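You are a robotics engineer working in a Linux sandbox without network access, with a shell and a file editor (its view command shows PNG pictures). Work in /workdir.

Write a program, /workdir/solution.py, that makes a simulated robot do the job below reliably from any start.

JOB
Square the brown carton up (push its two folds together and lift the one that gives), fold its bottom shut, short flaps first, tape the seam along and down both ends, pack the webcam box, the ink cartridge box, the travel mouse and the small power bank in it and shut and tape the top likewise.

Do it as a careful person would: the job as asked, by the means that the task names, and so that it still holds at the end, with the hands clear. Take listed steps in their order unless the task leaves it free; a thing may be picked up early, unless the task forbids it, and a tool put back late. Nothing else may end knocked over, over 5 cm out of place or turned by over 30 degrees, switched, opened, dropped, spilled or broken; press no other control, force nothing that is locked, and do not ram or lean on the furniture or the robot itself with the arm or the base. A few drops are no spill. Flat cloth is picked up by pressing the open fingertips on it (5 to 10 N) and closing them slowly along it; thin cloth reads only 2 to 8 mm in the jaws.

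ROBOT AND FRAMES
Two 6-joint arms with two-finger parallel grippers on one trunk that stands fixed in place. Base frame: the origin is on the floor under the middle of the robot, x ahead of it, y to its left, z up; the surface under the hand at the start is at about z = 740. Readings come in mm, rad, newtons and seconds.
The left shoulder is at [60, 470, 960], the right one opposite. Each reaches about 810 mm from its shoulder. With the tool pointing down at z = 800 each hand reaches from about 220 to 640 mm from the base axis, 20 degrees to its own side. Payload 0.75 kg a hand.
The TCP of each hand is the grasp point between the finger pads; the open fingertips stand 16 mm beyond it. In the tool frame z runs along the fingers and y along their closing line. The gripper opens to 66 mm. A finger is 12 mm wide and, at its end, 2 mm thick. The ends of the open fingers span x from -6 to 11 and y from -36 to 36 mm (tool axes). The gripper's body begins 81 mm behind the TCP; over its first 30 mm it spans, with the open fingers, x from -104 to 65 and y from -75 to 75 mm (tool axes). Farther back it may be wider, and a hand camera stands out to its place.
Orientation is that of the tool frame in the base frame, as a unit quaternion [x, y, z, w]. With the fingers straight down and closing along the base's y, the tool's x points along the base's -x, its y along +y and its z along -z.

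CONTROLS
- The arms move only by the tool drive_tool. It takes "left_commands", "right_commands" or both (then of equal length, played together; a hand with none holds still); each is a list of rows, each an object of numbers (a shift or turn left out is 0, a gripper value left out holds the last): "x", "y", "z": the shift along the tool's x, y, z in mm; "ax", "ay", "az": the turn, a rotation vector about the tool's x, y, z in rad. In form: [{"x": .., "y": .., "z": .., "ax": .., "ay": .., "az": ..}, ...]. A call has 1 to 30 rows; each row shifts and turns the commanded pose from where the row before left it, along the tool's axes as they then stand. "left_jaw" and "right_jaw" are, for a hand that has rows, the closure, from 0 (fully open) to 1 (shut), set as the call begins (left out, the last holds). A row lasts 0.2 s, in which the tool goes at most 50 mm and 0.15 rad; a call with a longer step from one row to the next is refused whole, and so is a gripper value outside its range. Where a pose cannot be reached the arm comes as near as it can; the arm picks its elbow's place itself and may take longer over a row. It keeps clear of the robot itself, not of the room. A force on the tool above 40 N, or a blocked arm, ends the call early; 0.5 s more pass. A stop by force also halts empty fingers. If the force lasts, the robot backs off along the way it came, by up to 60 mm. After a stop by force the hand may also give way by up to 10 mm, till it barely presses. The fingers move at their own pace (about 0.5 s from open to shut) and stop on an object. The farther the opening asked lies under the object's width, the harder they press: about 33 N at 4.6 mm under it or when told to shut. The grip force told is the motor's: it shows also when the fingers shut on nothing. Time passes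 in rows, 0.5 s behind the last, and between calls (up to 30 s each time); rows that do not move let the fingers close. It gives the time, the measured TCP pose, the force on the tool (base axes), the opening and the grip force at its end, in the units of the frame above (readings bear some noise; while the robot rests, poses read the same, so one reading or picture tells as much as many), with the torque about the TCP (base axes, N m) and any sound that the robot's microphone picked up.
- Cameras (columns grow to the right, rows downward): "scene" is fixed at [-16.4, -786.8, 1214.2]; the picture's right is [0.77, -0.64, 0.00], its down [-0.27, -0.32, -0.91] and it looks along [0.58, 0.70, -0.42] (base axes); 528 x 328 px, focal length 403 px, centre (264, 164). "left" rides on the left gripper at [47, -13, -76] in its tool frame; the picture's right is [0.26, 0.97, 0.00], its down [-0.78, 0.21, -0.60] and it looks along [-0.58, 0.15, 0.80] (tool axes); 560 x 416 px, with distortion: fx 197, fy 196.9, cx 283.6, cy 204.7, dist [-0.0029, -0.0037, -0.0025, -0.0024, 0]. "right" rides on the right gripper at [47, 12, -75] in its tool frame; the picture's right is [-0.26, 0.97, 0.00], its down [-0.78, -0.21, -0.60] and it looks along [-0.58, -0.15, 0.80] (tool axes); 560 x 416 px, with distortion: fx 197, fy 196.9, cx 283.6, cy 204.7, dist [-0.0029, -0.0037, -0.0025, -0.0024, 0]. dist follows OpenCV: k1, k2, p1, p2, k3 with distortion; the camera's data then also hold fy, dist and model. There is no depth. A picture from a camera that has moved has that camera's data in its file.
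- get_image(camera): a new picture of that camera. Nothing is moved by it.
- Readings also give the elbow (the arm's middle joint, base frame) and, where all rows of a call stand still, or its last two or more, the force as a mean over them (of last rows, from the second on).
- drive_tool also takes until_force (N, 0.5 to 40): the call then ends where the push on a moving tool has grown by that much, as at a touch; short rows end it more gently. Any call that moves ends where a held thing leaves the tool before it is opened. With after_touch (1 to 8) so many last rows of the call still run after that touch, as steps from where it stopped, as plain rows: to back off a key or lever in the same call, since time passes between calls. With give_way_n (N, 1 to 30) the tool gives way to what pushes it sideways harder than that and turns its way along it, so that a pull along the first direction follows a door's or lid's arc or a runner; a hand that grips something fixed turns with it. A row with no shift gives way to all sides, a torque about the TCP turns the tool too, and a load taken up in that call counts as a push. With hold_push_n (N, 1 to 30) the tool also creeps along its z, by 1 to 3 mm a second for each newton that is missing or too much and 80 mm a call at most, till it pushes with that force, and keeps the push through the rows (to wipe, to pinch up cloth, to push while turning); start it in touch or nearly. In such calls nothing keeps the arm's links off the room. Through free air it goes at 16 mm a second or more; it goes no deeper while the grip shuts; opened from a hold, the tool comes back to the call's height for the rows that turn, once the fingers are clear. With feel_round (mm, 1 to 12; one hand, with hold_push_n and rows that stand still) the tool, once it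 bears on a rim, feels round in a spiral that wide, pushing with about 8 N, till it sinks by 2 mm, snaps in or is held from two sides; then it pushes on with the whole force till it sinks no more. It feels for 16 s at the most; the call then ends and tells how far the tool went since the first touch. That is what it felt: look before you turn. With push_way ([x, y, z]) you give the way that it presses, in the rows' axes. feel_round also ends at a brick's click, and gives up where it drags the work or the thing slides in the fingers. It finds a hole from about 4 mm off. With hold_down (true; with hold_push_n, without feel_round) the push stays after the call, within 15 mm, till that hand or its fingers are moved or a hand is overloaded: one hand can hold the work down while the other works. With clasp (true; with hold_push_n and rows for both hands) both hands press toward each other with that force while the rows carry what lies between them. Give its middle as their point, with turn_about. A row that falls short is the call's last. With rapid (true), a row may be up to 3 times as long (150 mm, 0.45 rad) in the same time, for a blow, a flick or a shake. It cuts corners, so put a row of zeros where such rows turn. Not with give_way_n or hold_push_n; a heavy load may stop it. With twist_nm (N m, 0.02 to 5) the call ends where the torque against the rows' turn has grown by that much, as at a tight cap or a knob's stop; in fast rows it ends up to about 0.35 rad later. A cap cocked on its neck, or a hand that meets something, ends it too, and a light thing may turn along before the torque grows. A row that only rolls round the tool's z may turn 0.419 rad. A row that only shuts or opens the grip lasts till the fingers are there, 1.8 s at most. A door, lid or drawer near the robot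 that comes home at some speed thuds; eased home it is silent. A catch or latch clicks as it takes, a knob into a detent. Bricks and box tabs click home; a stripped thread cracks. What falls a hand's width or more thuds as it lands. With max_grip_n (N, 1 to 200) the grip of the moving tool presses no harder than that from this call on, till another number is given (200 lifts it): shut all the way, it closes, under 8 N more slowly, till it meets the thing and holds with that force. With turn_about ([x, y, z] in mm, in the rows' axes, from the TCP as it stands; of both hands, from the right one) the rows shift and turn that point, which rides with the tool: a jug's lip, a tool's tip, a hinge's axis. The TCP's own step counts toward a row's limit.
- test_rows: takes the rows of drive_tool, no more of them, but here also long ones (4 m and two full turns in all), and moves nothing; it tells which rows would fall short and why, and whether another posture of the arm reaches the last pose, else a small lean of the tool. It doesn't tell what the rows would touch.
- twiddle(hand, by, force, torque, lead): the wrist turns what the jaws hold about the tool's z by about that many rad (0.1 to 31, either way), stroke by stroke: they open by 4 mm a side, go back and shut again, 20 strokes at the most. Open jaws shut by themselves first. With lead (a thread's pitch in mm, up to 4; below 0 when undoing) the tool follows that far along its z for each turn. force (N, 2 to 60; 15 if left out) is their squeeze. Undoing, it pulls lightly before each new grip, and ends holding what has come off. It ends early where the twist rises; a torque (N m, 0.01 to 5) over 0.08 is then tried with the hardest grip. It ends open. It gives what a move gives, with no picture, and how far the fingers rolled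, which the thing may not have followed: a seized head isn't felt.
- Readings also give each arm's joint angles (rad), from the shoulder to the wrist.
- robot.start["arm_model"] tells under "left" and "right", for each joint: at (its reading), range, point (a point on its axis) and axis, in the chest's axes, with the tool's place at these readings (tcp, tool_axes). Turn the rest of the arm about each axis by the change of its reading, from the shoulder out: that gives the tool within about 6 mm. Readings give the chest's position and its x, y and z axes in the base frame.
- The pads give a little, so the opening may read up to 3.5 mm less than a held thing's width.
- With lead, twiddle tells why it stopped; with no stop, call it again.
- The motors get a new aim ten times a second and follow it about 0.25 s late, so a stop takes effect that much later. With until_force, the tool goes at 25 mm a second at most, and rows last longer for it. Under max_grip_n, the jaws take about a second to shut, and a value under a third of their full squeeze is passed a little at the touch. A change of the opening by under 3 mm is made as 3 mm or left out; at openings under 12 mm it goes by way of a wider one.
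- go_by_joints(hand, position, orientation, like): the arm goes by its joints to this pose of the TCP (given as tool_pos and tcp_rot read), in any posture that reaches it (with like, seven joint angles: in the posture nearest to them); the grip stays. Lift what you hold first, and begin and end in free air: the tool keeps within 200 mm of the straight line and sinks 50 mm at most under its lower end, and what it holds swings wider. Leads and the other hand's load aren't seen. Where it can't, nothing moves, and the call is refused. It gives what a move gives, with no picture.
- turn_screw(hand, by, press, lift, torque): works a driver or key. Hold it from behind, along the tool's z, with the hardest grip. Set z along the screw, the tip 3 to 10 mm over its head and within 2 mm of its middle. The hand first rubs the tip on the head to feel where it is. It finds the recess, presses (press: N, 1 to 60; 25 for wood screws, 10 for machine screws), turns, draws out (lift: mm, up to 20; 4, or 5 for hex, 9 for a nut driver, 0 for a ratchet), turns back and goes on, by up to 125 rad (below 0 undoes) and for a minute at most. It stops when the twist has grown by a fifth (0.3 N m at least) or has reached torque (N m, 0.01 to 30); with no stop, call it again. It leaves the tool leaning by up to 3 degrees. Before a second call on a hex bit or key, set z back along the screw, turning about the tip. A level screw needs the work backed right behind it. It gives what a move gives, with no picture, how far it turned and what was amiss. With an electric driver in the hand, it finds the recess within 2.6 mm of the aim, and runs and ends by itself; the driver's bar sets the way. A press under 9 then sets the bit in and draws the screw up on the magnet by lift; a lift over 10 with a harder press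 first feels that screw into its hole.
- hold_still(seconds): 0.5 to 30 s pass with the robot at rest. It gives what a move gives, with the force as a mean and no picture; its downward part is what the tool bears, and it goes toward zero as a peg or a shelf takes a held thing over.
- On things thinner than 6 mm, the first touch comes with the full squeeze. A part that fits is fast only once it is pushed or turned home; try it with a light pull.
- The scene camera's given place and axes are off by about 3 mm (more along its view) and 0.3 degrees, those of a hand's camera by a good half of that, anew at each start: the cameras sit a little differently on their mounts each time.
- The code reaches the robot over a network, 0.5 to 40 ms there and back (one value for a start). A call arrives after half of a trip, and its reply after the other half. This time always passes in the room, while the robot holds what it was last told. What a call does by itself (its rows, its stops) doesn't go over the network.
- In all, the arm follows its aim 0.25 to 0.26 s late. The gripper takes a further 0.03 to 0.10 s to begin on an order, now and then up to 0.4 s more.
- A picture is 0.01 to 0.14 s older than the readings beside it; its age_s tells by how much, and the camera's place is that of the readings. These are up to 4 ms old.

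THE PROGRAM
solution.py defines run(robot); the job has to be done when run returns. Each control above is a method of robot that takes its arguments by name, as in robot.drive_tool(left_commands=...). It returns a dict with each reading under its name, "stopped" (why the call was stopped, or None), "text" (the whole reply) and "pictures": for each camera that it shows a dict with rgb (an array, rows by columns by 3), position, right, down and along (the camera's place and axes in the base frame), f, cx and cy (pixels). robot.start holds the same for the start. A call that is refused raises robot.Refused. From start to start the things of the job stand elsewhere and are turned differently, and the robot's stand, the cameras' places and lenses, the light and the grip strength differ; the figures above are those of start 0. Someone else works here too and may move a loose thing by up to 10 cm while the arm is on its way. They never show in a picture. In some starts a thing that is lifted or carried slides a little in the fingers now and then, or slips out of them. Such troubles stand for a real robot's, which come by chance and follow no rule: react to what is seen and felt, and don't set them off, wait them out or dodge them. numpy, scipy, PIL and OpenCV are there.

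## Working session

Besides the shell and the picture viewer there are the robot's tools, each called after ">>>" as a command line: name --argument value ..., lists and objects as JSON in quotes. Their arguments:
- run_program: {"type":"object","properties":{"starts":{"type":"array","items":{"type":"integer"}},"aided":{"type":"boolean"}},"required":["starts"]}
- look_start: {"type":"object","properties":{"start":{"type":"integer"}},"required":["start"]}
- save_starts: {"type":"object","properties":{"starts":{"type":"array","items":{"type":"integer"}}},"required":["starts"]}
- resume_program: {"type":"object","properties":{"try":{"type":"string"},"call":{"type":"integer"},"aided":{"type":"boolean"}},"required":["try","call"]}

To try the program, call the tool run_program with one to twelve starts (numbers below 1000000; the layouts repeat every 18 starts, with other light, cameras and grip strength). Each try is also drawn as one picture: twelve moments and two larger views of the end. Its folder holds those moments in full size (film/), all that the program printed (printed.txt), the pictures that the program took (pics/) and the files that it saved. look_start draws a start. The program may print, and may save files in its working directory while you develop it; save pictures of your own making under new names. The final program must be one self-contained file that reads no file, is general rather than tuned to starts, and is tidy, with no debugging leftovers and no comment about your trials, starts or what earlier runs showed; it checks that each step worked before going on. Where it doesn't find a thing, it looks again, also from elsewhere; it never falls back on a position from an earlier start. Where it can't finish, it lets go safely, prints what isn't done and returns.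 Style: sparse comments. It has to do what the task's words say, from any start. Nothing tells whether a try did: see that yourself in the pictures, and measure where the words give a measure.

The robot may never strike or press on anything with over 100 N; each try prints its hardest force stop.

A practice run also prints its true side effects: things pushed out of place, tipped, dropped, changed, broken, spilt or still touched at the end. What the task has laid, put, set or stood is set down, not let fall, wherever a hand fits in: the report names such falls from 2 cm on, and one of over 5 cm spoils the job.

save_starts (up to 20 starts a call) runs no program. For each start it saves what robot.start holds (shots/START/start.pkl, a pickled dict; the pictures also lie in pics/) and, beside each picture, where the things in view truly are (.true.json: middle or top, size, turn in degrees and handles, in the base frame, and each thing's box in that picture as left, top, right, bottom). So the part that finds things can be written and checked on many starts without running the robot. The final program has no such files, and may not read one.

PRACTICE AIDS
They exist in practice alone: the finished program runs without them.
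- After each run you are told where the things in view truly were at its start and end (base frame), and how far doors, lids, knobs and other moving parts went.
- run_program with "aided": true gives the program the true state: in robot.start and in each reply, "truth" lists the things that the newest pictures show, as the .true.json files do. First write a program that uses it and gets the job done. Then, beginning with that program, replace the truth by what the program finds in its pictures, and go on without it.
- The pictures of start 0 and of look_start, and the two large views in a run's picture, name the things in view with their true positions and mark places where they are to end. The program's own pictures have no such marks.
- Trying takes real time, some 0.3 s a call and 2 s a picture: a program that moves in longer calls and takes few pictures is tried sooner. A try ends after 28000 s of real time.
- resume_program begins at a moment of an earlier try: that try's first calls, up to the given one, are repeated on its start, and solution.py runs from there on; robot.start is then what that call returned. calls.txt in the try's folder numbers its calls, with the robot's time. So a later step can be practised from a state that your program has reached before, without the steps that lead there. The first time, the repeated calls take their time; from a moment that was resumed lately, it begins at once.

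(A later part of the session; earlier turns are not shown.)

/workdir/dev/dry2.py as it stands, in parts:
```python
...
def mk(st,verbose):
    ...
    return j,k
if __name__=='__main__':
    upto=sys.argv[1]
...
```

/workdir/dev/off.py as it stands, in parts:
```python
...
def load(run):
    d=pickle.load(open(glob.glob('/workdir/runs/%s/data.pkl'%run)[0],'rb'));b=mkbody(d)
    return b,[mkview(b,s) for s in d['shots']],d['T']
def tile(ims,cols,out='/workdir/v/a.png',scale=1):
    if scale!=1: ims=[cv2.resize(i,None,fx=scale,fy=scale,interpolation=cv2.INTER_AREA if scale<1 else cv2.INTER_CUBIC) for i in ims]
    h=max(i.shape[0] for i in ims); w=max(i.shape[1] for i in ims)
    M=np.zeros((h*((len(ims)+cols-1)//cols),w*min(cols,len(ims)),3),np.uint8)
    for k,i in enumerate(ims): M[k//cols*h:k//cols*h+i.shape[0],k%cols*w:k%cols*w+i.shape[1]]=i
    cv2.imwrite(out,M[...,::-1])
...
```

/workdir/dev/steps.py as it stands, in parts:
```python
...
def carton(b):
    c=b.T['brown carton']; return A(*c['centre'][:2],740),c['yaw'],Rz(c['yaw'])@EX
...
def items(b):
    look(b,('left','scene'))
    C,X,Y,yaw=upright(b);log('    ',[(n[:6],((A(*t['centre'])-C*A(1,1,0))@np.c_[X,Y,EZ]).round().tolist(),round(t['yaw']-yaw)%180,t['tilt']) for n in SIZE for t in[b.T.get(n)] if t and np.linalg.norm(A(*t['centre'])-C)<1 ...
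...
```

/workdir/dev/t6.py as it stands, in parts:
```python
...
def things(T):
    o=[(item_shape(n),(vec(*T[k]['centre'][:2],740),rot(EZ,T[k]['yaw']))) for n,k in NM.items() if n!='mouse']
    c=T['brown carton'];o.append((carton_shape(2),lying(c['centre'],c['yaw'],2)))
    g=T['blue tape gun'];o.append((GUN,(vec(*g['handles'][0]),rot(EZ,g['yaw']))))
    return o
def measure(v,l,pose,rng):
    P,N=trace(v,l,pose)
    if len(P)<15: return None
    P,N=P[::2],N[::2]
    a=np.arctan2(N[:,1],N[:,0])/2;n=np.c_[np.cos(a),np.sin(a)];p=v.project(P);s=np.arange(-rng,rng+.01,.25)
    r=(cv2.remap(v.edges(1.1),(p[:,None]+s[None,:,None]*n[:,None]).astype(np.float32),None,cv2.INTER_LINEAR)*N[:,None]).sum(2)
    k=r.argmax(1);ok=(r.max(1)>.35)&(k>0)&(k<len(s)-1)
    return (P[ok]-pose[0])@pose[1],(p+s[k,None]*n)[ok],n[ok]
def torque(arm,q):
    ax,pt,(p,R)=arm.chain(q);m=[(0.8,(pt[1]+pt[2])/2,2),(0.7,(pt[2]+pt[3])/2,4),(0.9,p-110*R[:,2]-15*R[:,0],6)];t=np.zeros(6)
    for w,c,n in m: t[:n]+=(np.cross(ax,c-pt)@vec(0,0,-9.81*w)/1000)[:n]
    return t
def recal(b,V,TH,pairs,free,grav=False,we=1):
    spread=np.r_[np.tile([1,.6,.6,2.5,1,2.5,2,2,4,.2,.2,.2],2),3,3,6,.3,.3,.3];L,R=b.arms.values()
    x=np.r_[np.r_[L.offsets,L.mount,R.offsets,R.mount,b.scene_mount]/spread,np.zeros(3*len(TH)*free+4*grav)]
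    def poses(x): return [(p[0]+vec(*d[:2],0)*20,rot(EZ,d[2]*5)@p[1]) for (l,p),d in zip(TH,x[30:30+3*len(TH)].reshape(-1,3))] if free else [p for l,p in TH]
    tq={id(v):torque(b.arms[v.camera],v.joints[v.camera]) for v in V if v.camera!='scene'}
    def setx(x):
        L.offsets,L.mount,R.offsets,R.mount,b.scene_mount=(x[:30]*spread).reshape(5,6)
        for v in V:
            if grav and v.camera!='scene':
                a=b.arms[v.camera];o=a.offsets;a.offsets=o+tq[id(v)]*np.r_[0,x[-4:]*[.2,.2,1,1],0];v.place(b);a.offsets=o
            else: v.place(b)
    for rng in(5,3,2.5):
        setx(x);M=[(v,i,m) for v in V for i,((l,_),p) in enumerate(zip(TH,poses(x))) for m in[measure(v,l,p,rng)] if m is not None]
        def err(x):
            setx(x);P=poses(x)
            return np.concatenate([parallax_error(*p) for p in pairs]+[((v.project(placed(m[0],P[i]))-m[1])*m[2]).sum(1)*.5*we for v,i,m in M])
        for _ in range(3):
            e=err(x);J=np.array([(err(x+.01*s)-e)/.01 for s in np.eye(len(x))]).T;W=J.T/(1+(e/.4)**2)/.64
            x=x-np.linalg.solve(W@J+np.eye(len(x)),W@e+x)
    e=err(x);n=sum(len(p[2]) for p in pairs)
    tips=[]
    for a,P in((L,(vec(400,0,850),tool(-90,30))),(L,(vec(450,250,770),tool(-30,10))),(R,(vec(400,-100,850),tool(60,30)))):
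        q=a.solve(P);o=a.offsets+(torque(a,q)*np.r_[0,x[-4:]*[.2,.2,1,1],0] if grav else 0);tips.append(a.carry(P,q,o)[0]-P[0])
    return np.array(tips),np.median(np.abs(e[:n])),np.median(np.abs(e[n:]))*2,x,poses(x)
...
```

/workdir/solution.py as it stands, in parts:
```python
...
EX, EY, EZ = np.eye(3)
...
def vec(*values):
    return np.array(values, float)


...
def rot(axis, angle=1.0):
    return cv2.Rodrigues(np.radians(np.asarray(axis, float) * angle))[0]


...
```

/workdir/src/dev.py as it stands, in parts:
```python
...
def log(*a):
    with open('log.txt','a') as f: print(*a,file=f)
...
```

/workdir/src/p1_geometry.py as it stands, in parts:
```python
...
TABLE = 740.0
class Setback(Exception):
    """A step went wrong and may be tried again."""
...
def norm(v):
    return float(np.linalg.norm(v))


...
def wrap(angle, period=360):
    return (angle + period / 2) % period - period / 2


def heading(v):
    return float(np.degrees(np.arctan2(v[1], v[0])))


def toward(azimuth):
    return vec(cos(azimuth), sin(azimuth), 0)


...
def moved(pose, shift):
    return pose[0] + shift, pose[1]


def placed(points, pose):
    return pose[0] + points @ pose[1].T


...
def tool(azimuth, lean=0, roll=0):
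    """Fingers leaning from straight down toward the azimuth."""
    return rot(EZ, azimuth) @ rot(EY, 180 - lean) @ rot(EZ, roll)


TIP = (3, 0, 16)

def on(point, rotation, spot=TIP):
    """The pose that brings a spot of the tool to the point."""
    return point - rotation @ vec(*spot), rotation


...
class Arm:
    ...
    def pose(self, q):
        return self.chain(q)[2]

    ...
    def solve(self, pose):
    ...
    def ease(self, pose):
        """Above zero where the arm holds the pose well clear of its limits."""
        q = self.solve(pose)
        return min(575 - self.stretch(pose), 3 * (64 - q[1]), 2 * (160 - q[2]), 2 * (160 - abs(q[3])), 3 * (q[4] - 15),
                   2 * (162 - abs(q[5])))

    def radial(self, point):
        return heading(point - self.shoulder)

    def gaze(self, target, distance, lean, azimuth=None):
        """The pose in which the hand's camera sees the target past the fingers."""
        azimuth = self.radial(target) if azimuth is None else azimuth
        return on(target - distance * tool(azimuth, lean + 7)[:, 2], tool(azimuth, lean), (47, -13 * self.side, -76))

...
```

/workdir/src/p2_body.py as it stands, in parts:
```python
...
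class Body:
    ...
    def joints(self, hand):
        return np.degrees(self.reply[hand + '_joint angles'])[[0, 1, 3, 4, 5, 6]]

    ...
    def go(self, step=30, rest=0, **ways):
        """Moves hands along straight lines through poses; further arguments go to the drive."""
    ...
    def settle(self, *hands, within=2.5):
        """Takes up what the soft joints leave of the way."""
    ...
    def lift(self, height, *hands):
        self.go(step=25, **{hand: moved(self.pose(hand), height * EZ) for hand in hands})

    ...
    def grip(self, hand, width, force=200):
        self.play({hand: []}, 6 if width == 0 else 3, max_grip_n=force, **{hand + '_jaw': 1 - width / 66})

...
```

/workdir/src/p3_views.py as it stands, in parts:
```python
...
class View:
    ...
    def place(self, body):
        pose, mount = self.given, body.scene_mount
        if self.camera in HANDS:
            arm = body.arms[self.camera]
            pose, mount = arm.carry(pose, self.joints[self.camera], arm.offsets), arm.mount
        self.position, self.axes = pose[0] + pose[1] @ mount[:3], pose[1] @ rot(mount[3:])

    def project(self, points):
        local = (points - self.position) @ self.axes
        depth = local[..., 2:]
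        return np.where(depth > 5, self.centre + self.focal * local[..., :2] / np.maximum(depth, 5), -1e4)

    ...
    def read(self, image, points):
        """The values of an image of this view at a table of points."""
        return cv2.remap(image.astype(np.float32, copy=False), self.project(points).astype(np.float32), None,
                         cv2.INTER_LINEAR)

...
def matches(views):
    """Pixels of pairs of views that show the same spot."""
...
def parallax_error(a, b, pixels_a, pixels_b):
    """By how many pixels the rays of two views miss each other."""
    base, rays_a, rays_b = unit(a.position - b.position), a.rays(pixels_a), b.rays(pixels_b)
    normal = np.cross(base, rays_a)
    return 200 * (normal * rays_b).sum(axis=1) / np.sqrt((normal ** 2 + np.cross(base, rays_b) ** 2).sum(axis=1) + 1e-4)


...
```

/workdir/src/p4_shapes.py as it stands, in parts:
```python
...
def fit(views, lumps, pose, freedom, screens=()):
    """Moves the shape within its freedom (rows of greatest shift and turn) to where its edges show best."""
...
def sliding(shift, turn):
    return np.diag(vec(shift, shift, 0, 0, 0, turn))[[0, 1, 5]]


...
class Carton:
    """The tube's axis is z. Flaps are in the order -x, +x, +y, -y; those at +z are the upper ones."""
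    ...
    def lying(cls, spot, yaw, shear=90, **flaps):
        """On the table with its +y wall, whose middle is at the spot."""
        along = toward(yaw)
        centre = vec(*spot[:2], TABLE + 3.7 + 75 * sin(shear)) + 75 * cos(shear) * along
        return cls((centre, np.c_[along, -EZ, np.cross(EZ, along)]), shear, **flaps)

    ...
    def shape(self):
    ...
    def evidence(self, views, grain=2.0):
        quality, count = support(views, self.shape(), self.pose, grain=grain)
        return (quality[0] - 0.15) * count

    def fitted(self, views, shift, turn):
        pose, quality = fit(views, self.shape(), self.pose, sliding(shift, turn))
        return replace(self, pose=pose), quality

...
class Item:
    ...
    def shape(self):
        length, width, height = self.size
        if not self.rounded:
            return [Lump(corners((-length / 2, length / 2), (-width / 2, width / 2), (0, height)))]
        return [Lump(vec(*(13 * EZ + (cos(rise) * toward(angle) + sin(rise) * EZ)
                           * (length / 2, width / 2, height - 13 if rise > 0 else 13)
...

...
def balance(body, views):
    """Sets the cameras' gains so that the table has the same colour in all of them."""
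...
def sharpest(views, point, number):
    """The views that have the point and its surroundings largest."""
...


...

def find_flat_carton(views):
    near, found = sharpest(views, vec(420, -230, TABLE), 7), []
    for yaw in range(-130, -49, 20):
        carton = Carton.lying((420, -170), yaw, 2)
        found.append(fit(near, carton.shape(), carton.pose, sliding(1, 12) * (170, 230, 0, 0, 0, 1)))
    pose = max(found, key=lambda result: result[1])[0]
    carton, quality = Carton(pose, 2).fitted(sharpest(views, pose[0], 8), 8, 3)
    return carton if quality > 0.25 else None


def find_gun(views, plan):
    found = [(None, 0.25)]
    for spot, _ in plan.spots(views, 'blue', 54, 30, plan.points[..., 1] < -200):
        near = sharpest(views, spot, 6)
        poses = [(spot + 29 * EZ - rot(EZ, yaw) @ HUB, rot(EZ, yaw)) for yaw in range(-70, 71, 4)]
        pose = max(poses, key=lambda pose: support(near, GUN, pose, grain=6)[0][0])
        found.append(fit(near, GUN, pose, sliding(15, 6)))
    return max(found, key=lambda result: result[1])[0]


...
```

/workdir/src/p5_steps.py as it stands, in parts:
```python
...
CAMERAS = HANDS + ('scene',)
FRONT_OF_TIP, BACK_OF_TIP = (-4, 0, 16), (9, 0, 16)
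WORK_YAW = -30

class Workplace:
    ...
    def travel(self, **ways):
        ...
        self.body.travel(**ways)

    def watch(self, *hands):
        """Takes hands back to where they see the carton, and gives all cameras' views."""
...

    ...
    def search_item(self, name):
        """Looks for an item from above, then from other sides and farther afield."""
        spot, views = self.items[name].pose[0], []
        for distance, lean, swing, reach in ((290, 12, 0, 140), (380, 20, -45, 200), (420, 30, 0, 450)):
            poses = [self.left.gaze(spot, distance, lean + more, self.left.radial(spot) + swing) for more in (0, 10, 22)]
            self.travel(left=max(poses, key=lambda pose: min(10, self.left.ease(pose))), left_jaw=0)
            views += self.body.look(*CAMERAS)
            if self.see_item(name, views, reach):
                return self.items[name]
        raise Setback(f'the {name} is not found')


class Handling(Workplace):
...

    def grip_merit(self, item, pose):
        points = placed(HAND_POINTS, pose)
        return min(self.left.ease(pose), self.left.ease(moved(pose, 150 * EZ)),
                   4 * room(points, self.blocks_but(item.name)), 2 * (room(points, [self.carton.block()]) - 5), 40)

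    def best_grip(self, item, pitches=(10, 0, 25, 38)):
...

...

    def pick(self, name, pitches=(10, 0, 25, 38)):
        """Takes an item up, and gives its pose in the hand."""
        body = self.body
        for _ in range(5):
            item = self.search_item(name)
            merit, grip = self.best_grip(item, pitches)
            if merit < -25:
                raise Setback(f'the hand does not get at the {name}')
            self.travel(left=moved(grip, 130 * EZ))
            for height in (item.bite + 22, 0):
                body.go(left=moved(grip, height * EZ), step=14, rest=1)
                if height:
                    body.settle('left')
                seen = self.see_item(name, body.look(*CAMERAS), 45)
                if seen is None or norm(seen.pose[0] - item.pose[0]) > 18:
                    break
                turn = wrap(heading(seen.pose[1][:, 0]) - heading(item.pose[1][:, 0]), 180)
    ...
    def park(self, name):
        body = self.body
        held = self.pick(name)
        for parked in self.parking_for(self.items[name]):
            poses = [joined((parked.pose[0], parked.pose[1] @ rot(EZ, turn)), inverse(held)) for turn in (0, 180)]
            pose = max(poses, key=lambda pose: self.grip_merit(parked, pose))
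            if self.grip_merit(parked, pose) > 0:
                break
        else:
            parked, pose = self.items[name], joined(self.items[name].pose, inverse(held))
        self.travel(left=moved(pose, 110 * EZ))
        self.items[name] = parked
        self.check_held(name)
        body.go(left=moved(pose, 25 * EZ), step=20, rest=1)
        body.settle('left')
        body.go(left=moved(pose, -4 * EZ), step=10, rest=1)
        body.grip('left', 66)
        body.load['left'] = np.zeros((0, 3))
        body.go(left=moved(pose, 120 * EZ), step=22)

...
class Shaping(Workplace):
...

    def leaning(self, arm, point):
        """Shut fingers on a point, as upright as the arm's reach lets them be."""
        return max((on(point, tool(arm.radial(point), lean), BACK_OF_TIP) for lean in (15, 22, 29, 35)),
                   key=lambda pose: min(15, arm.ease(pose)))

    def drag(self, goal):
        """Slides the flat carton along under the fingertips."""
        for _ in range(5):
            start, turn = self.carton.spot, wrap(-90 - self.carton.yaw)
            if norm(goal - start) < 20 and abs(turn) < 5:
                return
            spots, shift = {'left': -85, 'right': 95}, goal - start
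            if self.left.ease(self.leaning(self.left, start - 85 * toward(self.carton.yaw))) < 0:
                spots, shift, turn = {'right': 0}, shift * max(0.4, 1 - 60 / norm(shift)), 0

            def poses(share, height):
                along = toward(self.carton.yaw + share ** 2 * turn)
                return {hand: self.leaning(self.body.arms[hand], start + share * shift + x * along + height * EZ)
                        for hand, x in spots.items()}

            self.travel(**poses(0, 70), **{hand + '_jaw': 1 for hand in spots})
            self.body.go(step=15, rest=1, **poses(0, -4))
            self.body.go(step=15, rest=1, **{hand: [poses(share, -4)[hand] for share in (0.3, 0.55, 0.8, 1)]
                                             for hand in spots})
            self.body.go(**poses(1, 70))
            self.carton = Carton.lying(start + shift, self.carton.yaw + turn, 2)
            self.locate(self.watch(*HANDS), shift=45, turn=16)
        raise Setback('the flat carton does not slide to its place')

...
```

```bash
cd /workdir; cat > dev/t8.py <<'EOF'
__name__='x';exec(open('/workdir/dev/dry2.py').read())
NM={i.name:i for i in ITEMS}
for st in map(int,sys.argv[1:]):
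    j,k=mk(st,[]);o=[];T=pickle.load(open(glob.glob('/workdir/runs/05[67]_start%d/data.pkl'%st)[0],'rb'))['T']
    for it in j.items.values():
        r=norm((it.pose[0]-j.left.shoulder)[:2]);a=wrap(heading(it.pose[1][:,0])-j.left.radial(it.pose[0]),180)
        e=max(j.left.ease(it.grip(p,t)) for p in(0,10,25,38,48) for t in(0,180))
        o.append('%s r%.0f a%3.0f ease%4.0f m%4.0f e%.0f'%(it.colour[:3],r,a,e,j.best_grip(it)[0],norm((it.pose[0]-T[it.name]['centre'])[:2])))
    print('%2d'%st,' | '.join(o),'C%.0f G%.0f'%(norm((j.carton.spot-T['brown carton']['centre'])[:2]),norm(j.gun[0]-T['blue tape gun']['handles'][0])),flush=True)
EOF
export OMP_NUM_THREADS=1 OPENBLAS_NUM_THREADS=1; time (python dev/t8.py 0 1 2 3 4 5 6 7 8 > v/o1.txt 2>&1 &  python dev/t8.py 9 10 11 12 13 14 15 16 17 > v/o2.txt 2>&1; wait); cat v/o1.txt v/o2.txt
```

```text
 0 pur r629 a -3 ease  20 m  12 e7 | gre r665 a 86 ease -89 m-104 e9 | red r623 a-36 ease  22 m  22 e1 | whi r501 a-57 ease  68 m  40 e7 C3 G5
Traceback (most recent call last):
  File "/workdir/dev/t8.py", line 4, in <module>
    j,k=mk(st,[]);o=[];T=pickle.load(open(glob.glob('/workdir/runs/05[67]_start%d/data.pkl'%st)[0],'rb'))['T']
        ~~^^^^^^^
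  File "<string>", line 41, in mk
_pickle.PicklingError: Can't pickle <class 'x.Plan'>: import of module 'x' failed
Traceback (most recent call last):
  File "/workdir/dev/t8.py", line 4, in <module>
    j,k=mk(st,[]);o=[];T=pickle.load(open(glob.glob('/workdir/runs/05[67]_start%d/data.pkl'%st)[0],'rb'))['T']
        ~~^^^^^^^
  File "<string>", line 41, in mk
_pickle.PicklingError: Can't pickle <class 'x.Plan'>: import of module 'x' failed
real	0m16.579s
user	0m31.523s
sys	0m0.723s
```

```bash
cd /workdir; rm -f v/stock1.pkl v/stock9.pkl; sed -i "s/^if __name__=='__main__':/if 'LIB' not in globals():/" dev/dry2.py; sed -i "s/__name__='x';/LIB=1;/" dev/t8.py
export OMP_NUM_THREADS=1 OPENBLAS_NUM_THREADS=1; time (python dev/t8.py 0 1 2 3 4 5 6 7 8 > v/o1.txt 2>&1 &  python dev/t8.py 9 10 11 12 13 14 15 16 17 > v/o2.txt 2>&1; wait); cat v/o1.txt v/o2.txt
```

```text
 0 pur r629 a -3 ease  20 m  12 e7 | gre r665 a 86 ease -89 m-104 e9 | red r623 a-36 ease  22 m  22 e1 | whi r501 a-57 ease  68 m  40 e7 C3 G5
 1 pur r575 a-25 ease  55 m  40 e5 | gre r687 a-68 ease -77 m -93 e6 | red r632 a 38 ease  15 m  14 e3 | whi r437 a 89 ease  86 m  40 e5 C4 G1
 2 pur r542 a-45 ease  64 m  40 e6 | gre r626 a-23 ease  36 m  31 e0 | red r518 a 22 ease  62 m  26 e1 | whi r630 a 61 ease -14 m -20 e1 C4 G3
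 3 pur r615 a-74 ease -19 m -33 e2 | gre r635 a-82 ease -54 m -68 e2 | red r753 a-78 ease-165 m-172 e8 | whi r521 a-19 ease  60 m  40 e1 C4 G8
 4 pur r487 a 52 ease  80 m  40 e3 | gre r635 a 12 ease  25 m  25 e7 | red r588 a 69 ease  10 m   6 e2 | whi r483 a-17 ease  72 m  40 e1 C3 G5
 5 pur r402 a 55 ease  89 m  40 e5 | gre r513 a-64 ease  67 m  40 e4 | red r433 a-36 ease  87 m  40 e4 | whi r346 a-44 ease  59 m   4 e3 C2 G3
 6 pur r565 a 15 ease  50 m  40 e13 | gre r654 a 36 ease  12 m -10 e3 | red r487 a 29 ease  75 m  40 e3 | whi r351 a-82 ease  70 m  40 e6 C5 G5
 7 pur r480 a 86 ease  76 m  40 e2 | gre r578 a -4 ease  51 m  40 e1 | red r428 a-51 ease  90 m  34 e3 | whi r382 a 88 ease  77 m  40 e2 C4 G1
 8 pur r404 a 55 ease  90 m  40 e4 | gre r561 a-86 ease  14 m  -5 e7 | red r503 a 66 ease  62 m  40 e5 | whi r605 a-73 ease -11 m -18 e6 C4 G9
 9 pur r502 a 79 ease  66 m  40 e8 | gre r662 a 77 ease -72 m -84 e7 | red r561 a 35 ease  51 m  17 e6 | whi r374 a-10 ease  69 m  40 e6 C3 G3
10 pur r430 a 89 ease  98 m  40 e5 | gre r568 a 65 ease  34 m  27 e7 | red r431 a 81 ease  89 m  40 e7 | whi r621 a-48 ease  12 m  10 e9 C2 G4
11 pur r678 a 64 ease -59 m -77 e5 | gre r594 a-40 ease  43 m  40 e4 | red r552 a  4 ease  45 m  30 e5 | whi r450 a-24 ease  80 m  40 e5 C2 G5
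12 pur r402 a-76 ease  91 m  40 e4 | gre r657 a-10 ease  23 m   9 e5 | red r548 a 47 ease  52 m -11 e4 | whi r512 a-44 ease  62 m  40 e6 C3 G3
13 pur r514 a 20 ease  71 m  40 e8 | gre r636 a -2 ease  16 m  16 e8 | red r558 a 18 ease  43 m  21 e7 | whi r330 a-30 ease  53 m  40 e9 C6 G6
14 pur r552 a 66 ease  46 m  40 e4 | gre r708 a 80 ease-122 m-134 e4 | red r567 a 31 ease  50 m  33 e2 | whi r421 a-33 ease  87 m  40 e5 C80 G2
15 pur r668 a 41 ease  -5 m -29 e7 | gre r321 a 44 ease  63 m  40 e5 | red r538 a 13 ease  53 m  40 e6 | whi r401 a-19 ease  79 m  40 e4 C3 G4
16 pur r452 a 86 ease  89 m  40 e4 | gre r641 a 53 ease  -3 m -22 e3 | red r534 a 44 ease  60 m  39 e6 | whi r401 a-29 ease  79 m  40 e4 C3 G3
17 pur r498 a-28 ease  78 m  40 e2 | gre r490 a 61 ease  79 m  40 e1 | red r553 a 18 ease  44 m  40 e1 | whi r629 a 39 ease  15 m  15 e1 C2 G3
real	2m33.117s
user	4m27.771s
sys	0m1.679s
```

```bash
cd /workdir
cat > dev/t9.py <<'EOF'
exec(open('/workdir/dev/t6.py').read().split("def recal")[0])
def recal(b,V,TH,pairs,extra,truth):
    spread=np.r_[np.tile([1,.6,.6,2.5,1,2.5,2,2,4,.2,.2,.2],2),3,3,6,.3,.3,.3];L,R=b.arms.values()
    ne={'':0,'focal':3,'base':12,'gain':12,'back':12,'grav':8}[extra]
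    x=np.r_[np.r_[L.offsets,L.mount,R.offsets,R.mount,b.scene_mount]/spread,np.zeros(ne)]
    f0=[v.focal.copy() for v in V];tq=[torque(b.arms[v.camera],v.joints[v.camera]) if v.camera!='scene' else 0 for v in V]
    prev={};dq=[]
    for v in V:
        dq.append(np.tanh((v.joints[v.camera]-prev.get(v.camera,V[0].joints[v.camera]))/2) if v.camera!='scene' else 0)
        if v.camera!='scene': prev[v.camera]=v.joints[v.camera]
    def setx(x):
        L.offsets,L.mount,R.offsets,R.mount,b.scene_mount=(x[:30]*spread).reshape(5,6);e=x[30:]
        for v,f,t,d in zip(V,f0,tq,dq):
            k=('left','right','scene').index(v.camera)
            if extra=='focal': v.focal=f*(1+.01*e[k])
            if k==2: v.place(b);continue
            a=b.arms[v.camera];o=a.offsets
            if extra=='gain': a.offsets=o+e[6*k:6*k+6]*.01*(v.joints[v.camera]-[30,10,90,0,60,0])
            if extra=='back': a.offsets=o+e[6*k:6*k+6]*.3*d
            if extra=='grav': a.offsets=o+t*np.r_[0,e[4*k:4*k+4]*[.2,.2,1,1],0]
            v.place(b);a.offsets=o
            if extra=='base': w=e[6*k:6*k+6];Q=rot(w[3:]*.5);v.position=a.shoulder+Q@(v.position-a.shoulder)+3*w[:3];v.axes=Q@v.axes
    for rng in(5,3,2.5):
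        setx(x);M=[(v,p,m) for v in V for l,p in TH for m in[measure(v,l,p,rng)] if m is not None]
        def err(x):
            setx(x)
            return np.concatenate([parallax_error(*p) for p in pairs]+[((v.project(placed(m[0],p))-m[1])*m[2]).sum(1)*.5*truth for v,p,m in M])
        for _ in range(3):
            e=err(x);J=np.array([(err(x+.01*s)-e)/.01 for s in np.eye(len(x))]).T;W=J.T/(1+(e/.4)**2)/.64
            x=x-np.linalg.solve(W@J+np.eye(len(x)),W@e+x)
    e=err(x);n=sum(len(p[2]) for p in pairs);c=np.log(1+(e/.4)**2)
    for v,f in zip(V,f0): v.focal=f
    return '%-5s epi %.3f edge %.3f prior %.0f %s'%(extra,c[:n].mean(),c[n:].mean(),x@x,x[30:])
for s in map(int,sys.argv[1:]):
    b,V,T=load('05[67]_start%d'%s);balance(b,V);pairs=matches(V);TH=things(T)
    print(s,recal(b,V,TH,pairs,'',0))
    for ex in('','focal','base','gain','back','grav'): print('  ',recal(b,V,TH,pairs,ex,1),flush=True)
EOF
export OMP_NUM_THREADS=1 OPENBLAS_NUM_THREADS=1; time (python dev/t9.py 0 13 > v/o1.txt 2>&1 &  python dev/t9.py 6 10 > v/o2.txt 2>&1; wait); cat v/o1.txt v/o2.txt
```

```text
Traceback (most recent call last):
  File "/workdir/dev/t9.py", line 35, in <module>
    b,V,T=load('05[67]_start%d'%s);balance(b,V);pairs=matches(V);TH=things(T)
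                                                                    ~~~~~~^^^
  File "<string>", line 4, in things
NameError: name 'item_shape' is not defined
Traceback (most recent call last):
  File "/workdir/dev/t9.py", line 35, in <module>
    b,V,T=load('05[67]_start%d'%s);balance(b,V);pairs=matches(V);TH=things(T)
                                                                    ~~~~~~^^^
  File "<string>", line 4, in things
NameError: name 'item_shape' is not defined
real	0m8.912s
user	0m12.596s
sys	0m1.514s
```

```bash
cd /workdir; python - <<'EOF'
p='dev/t6.py';s=open(p).read()
a=s.index("    o=[(item_shape");b=s.index("    g=T['blue")
s=s[:a]+"""    o=[(i.shape(),(vec(*T[i.name]['centre'][:2],740),rot(EZ,T[i.name]['yaw']))) for i in ITEMS if not i.rounded]
    c=T['brown carton'];c=Carton.lying(c['centre'],c['yaw'],2);o.append((c.shape(),c.pose))
"""+s[b:]
open(p,'w').write(s)
EOF
export OMP_NUM_THREADS=1 OPENBLAS_NUM_THREADS=1; time (python dev/t9.py 0 13 > v/o1.txt 2>&1 &  python dev/t9.py 6 10 > v/o2.txt 2>&1; wait); cat v/o1.txt v/o2.txt
```

```text
0       epi 0.539 edge 0.000 prior 25 []
         epi 0.637 edge 0.877 prior 33 []
   focal epi 0.627 edge 0.883 prior 39 [-0.5  0.9 -0.7]
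   base  epi 0.506 edge 0.835 prior 32 [ 1.7 -0.5  0.7  0.3  0.9 -0.2 -2.2 -0.   1.   0.1 -0.7  0.1]
   gain  epi 0.531 edge 0.842 prior 30 [-0.7 -0.9 -0.6 -0.1 -0.6 -0.2  0.4  0.4 -0.1  0.4  0.3  0.1]
   back  epi 0.623 edge 0.859 prior 32 [-0.2 -0.2 -0.1  0.  -0.2 -0.4  0.2  0.2  0.1  0.2  0.2  0.2]
   grav  epi 0.564 edge 0.862 prior 38 [-0.2  0.   0.2  0.4  0.4 -1.  -0.3 -0.2]
13       epi 0.571 edge 0.000 prior 19 []
         epi 0.626 edge 0.910 prior 31 []
   focal epi 0.654 edge 0.919 prior 33 [ 0.7 -0.4  0.6]
   base  epi 0.540 edge 0.800 prior 36 [-1.8  1.5  1.6 -0.1 -0.2  0.3  2.  -0.3  1.1  0.1  1.2  0.1]
   gain  epi 0.561 edge 0.825 prior 28 [ 0.9  0.6 -0.2 -0.   0.   0.  -0.5 -0.4 -0.4 -0.1 -0.5 -0.3]
   back  epi 0.678 edge 0.841 prior 24 [ 0.1  0.3  0.1  0.2  0.4  0.1 -0.2 -0.1 -0.  -0.1 -0.1 -0.4]
   grav  epi 0.618 edge 0.852 prior 44 [ 0.5 -1.  -0.2 -0.2 -0.2 -0.1  0.   0.1]
6       epi 0.584 edge 0.000 prior 24 []
         epi 0.643 edge 0.869 prior 17 []
   focal epi 0.651 edge 0.862 prior 17 [0.3 0.4 0.2]
   base  epi 0.573 edge 0.806 prior 28 [-2.8 -0.2  0.1  0.7 -0.4 -0.5 -0.  -0.4 -0.1  0.2 -1.2  0.3]
   gain  epi 0.586 edge 0.795 prior 20 [ 0.1  0.6 -0.  -0.5  0.   0.1 -0.2 -0.3 -0.3  0.5 -0.2 -0.1]
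   back  epi 0.610 edge 0.819 prior 16 [ 0.1  0.4  0.2 -0.2  0.3  0.3 -0.  -0.   0.1  0.1  0.  -0.2]
   grav  epi 0.586 edge 0.794 prior 19 [ 0.4 -0.2  0.3 -0.1  0.   0.  -0.3 -0.1]
10       epi 0.593 edge 0.000 prior 13 []
         epi 0.620 edge 0.905 prior 11 []
   focal epi 0.631 edge 0.943 prior 13 [-0.1  0.4 -0.4]
   base  epi 0.591 edge 0.786 prior 17 [ 1.4 -0.5  0.2  0.5 -0.5 -0.2 -0.8  0.3 -0.8 -0.1 -1.5  0.1]
   gain  epi 0.611 edge 0.839 prior 13 [-0.6 -0.7 -0.5  0.2 -0.5 -0.2 -0.1 -0.  -0.1  0.3 -0.   0. ]
   back  epi 0.646 edge 0.864 prior 17 [-0.1 -0.3 -0.2  0.1 -0.3 -0.1  0.1 -0.  -0.   0.2 -0.   0. ]
   grav  epi 0.621 edge 0.841 prior 16 [-0.2 -0.2 -0.1  0.4  0.  -0.2 -0.3 -0.1]
real	1m34.076s
user	2m57.988s
sys	0m3.158s
```

```bash
cd /workdir
python - <<'EOF'
p='src/p4_shapes.py';s=open(p).read()
a=s.index("def find_flat_carton");b=s.index("def find_gun")
s=s[:a]+'''def find_flat_carton(views):
    found = []
    for x in (310, 410, 510):
        near = sharpest(views, vec(x, -230, TABLE), 6)
        for yaw in range(-130, -49, 20):
            carton = Carton.lying((x, -170), yaw, 2)
            found.append(Carton(fit(near, carton.shape(), carton.pose, sliding(1, 12) * (60, 230, 0, 0, 0, 1))[0], 2))
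    carton = max(found, key=lambda carton: carton.evidence(views, 3))
    carton, quality = carton.fitted(sharpest(views, carton.pose[0], 8), 8, 3)
    return carton if quality > 0.25 else None


'''+s[b:]
open(p,'w').write(s)
p='src/p5_steps.py';s=open(p).read()
a=s.index("    def leaning");b=s.index("    def drag")
s=s[:a]+s[b:]
s=s.replace("self.leaning(self.left, ","self.left.touching(").replace("self.leaning(self.body.arms[hand], ","self.body.arms[hand].touching(")
s=s.replace("FRONT_OF_TIP, BACK_OF_TIP = (-4, 0, 16), (9, 0, 16)\n","")
s=s.replace('''    def pick(self, name''','''    def draw_nearer(self, item):
        """Slides an item toward the left arm under a fingertip."""
        way = toward(self.left.radial(item.pose[0]) + 180)
        top = item.pose[0] + item.size[2] * EZ - 0.25 * item.size[1] * way * (not item.rounded)
        hand = 'left' if self.left.ease(self.left.touching(top)) > -12 else 'right'
        arm, length = self.body.arms[hand], np.clip(norm((top - self.left.shoulder)[:2]) - 560, 40, 110)
        self.travel(**{hand: arm.touching(top + 50 * EZ), hand + '_jaw': 1})
        self.body.go(rest=1, **{hand: arm.touching(top + 15 * EZ)})
        self.body.settle(hand)
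        self.body.go(step=10, rest=1, **{hand: [arm.touching(top - 11 * EZ + share * length * way) for share in (0, 0.5, 1)]})
        self.body.lift(70, hand)
        self.items[item.name] = replace(item, pose=moved(item.pose, 0.8 * length * way))
        if hand == 'right':
            self.watch('right')

    def pick(self, name''')
s=s.replace('''        for _ in range(5):
            item = self.search_item(name)
            merit, grip = self.best_grip(item, pitches)
            if merit < -25:
                raise Setback(f'the hand does not get at the {name}')
''','''        for _ in range(7):
            item = self.search_item(name)
            merit, grip = self.best_grip(item, pitches)
            if self.left.ease(grip) < 0:
                self.draw_nearer(item)
                continue
''')
s=s.replace("""        return min(self.left.ease(pose), self.left.ease(moved(pose, 150 * EZ)),
""","""        return min(self.left.ease(pose), self.left.ease(self.raised(pose)),
""").replace("""    def grip_merit""","""    def raised(self, pose):
        return moved(pose, 115 * EZ - 25 * toward(self.left.radial(pose[0])))

    def grip_merit""").replace("moved(grip, 130 * EZ)","self.raised(grip)").replace("moved(pose, 110 * EZ)","self.raised(pose)").replace("moved(pose, 120 * EZ)","self.raised(pose)")
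s=s.replace("""                    body.go(left=self.raised(grip), step=22)
                    return""","""                    body.go(left=[moved(grip, 55 * EZ), self.raised(grip)], step=22)
                    return""").replace("""            body.go(left=self.raised(grip), step=22)
""","""            body.go(left=[moved(grip, 55 * EZ), self.raised(grip)], step=22)
""").replace("""        body.go(left=self.raised(pose), step=22)
""","""        body.go(left=[moved(pose, 55 * EZ), self.raised(pose)], step=22)
""").replace("""        body.go(left=moved(pose, 25 * EZ), step=20, rest=1)""","""        body.go(left=[moved(pose, 60 * EZ), moved(pose, 25 * EZ)], step=20, rest=1)""")
s=s.replace("""            poses = [self.left.gaze(spot, distance, lean + more, self.left.radial(spot) + swing) for more in (0, 10, 22)]""","""            poses = [self.left.gaze(spot, distance, lean + more, self.left.radial(spot) + swing)
                     for more in (0, 10, 22, 32)]""")
open(p,'w').write(s)
p='src/p1_geometry.py';s=open(p).read()
s=s.replace("TIP = (3, 0, 16)","TIP, FRONT_OF_TIP, BACK_OF_TIP = (3, 0, 16), (-4, 0, 16), (9, 0, 16)")
s=s.replace("""    def gaze(self""","""    def touching(self, point):
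        \"\"\"Shut fingers on a point, as upright as the reach lets them be.\"\"\"
        return max((on(point, tool(self.radial(point), lean), BACK_OF_TIP) for lean in range(15, 51, 5)),
                   key=lambda pose: min(15, self.ease(pose)))

    def gaze(self""")
open(p,'w').write(s)
EOF
rm v/stock14.pkl; export OMP_NUM_THREADS=1 OPENBLAS_NUM_THREADS=1; time (python dev/t8.py 14 > v/o1.txt 2>&1 &  python dev/dry2.py seal2 0 > v/o2.txt 2>&1; wait); cat v/o1.txt v/o2.txt
```

```text
14 pur r552 a 66 ease  46 m  40 e4 | gre r708 a 80 ease-122 m-122 e4 | red r567 a 31 ease  50 m  33 e2 | whi r421 a-33 ease  87 m  40 e5 C4 G2
start 0
clear             t 128 gap 999 l q2<57 q3<139 q4 -23..80 q5>23 q6 -151..130 str 568 low -1 jump 9 | r q2<-26 q3<142 q4 5..24 q5>31 q6 -32..-9 str 297 low 272 jump 5
     [('ink', [508.0, 300.0], -90), ('web', [604.0, 300.0], -90), ('tra', [332.0, 300.0], -90), ('sma', [428.0, 300.0], -90)]
 drag             t 144 gap  13 l q2<63 q3<108 q4 -0..2 q5>15 q6 -3..0 str 573 low -5 jump 5 | r q2<36 q3<142 q4 -0..5 q5>19 q6 -9..0 str 435 low -4 jump 8
 pop              t 153 gap 999 l q2<38 q3<107 q4 5..55 q5>28 q6 -8..6 str 417 low -26 jump 3 | r q2<31 q3<133 q4 7..56 q5>41 q6 -136..-15 str 353 low -5 jump 9
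square            t 187 gap  16 l q2<43 q3<118 q4 2..97 q5>29 q6 -54..51 str 573 low -33 jump 11 | r q2<25 q3<119 q4 2..51 q5>44 q6 -123..-4 str 427 low 38 jump 9
stand             t 204 gap  53 l q2<33 q3<108 q4 -96..2 q5>44 q6 -3..48 str 543 low 121 jump 10 | r q2<-23 q3<111 q4 2..2 q5>58 q6 -4..-3 str 425 low 352 jump 2
close FAILED 115, 35), left_jaw=1,
    ~~~~~~~~~~~^^^^^^^^^^^^^^^^^^^^^^^^^^^^^^^^^^^^^^^^^^^^^^^^^^^^^^^^^^^^^^^^^^
                right=self.short_flap_finger(1, rest[1] / 2, 115, 35), right_jaw=1)
                ^^^^^^^^^^^^^^^^^^^^^^^^^^^^^^^^^^^^^^^^^^^^^^^^^^^^^^^^^^^^^^^^^^^
  File "/workdir/src/p5_steps.py", line 46, in travel
    self.body.travel(**ways)
    ~~~~~~~~~~~~~~~~^^^^^^^^
  File "/workdir/src/p2_body.py", line 129, in travel
    way = self.swing(hand, pose)
  File "/workdir/src/p2_body.py", line 110, in swing
    raise Setback('a pose is out of reach')
Setback: a pose is out of reach

real	0m30.865s
user	0m31.963s
sys	0m0.720s
```

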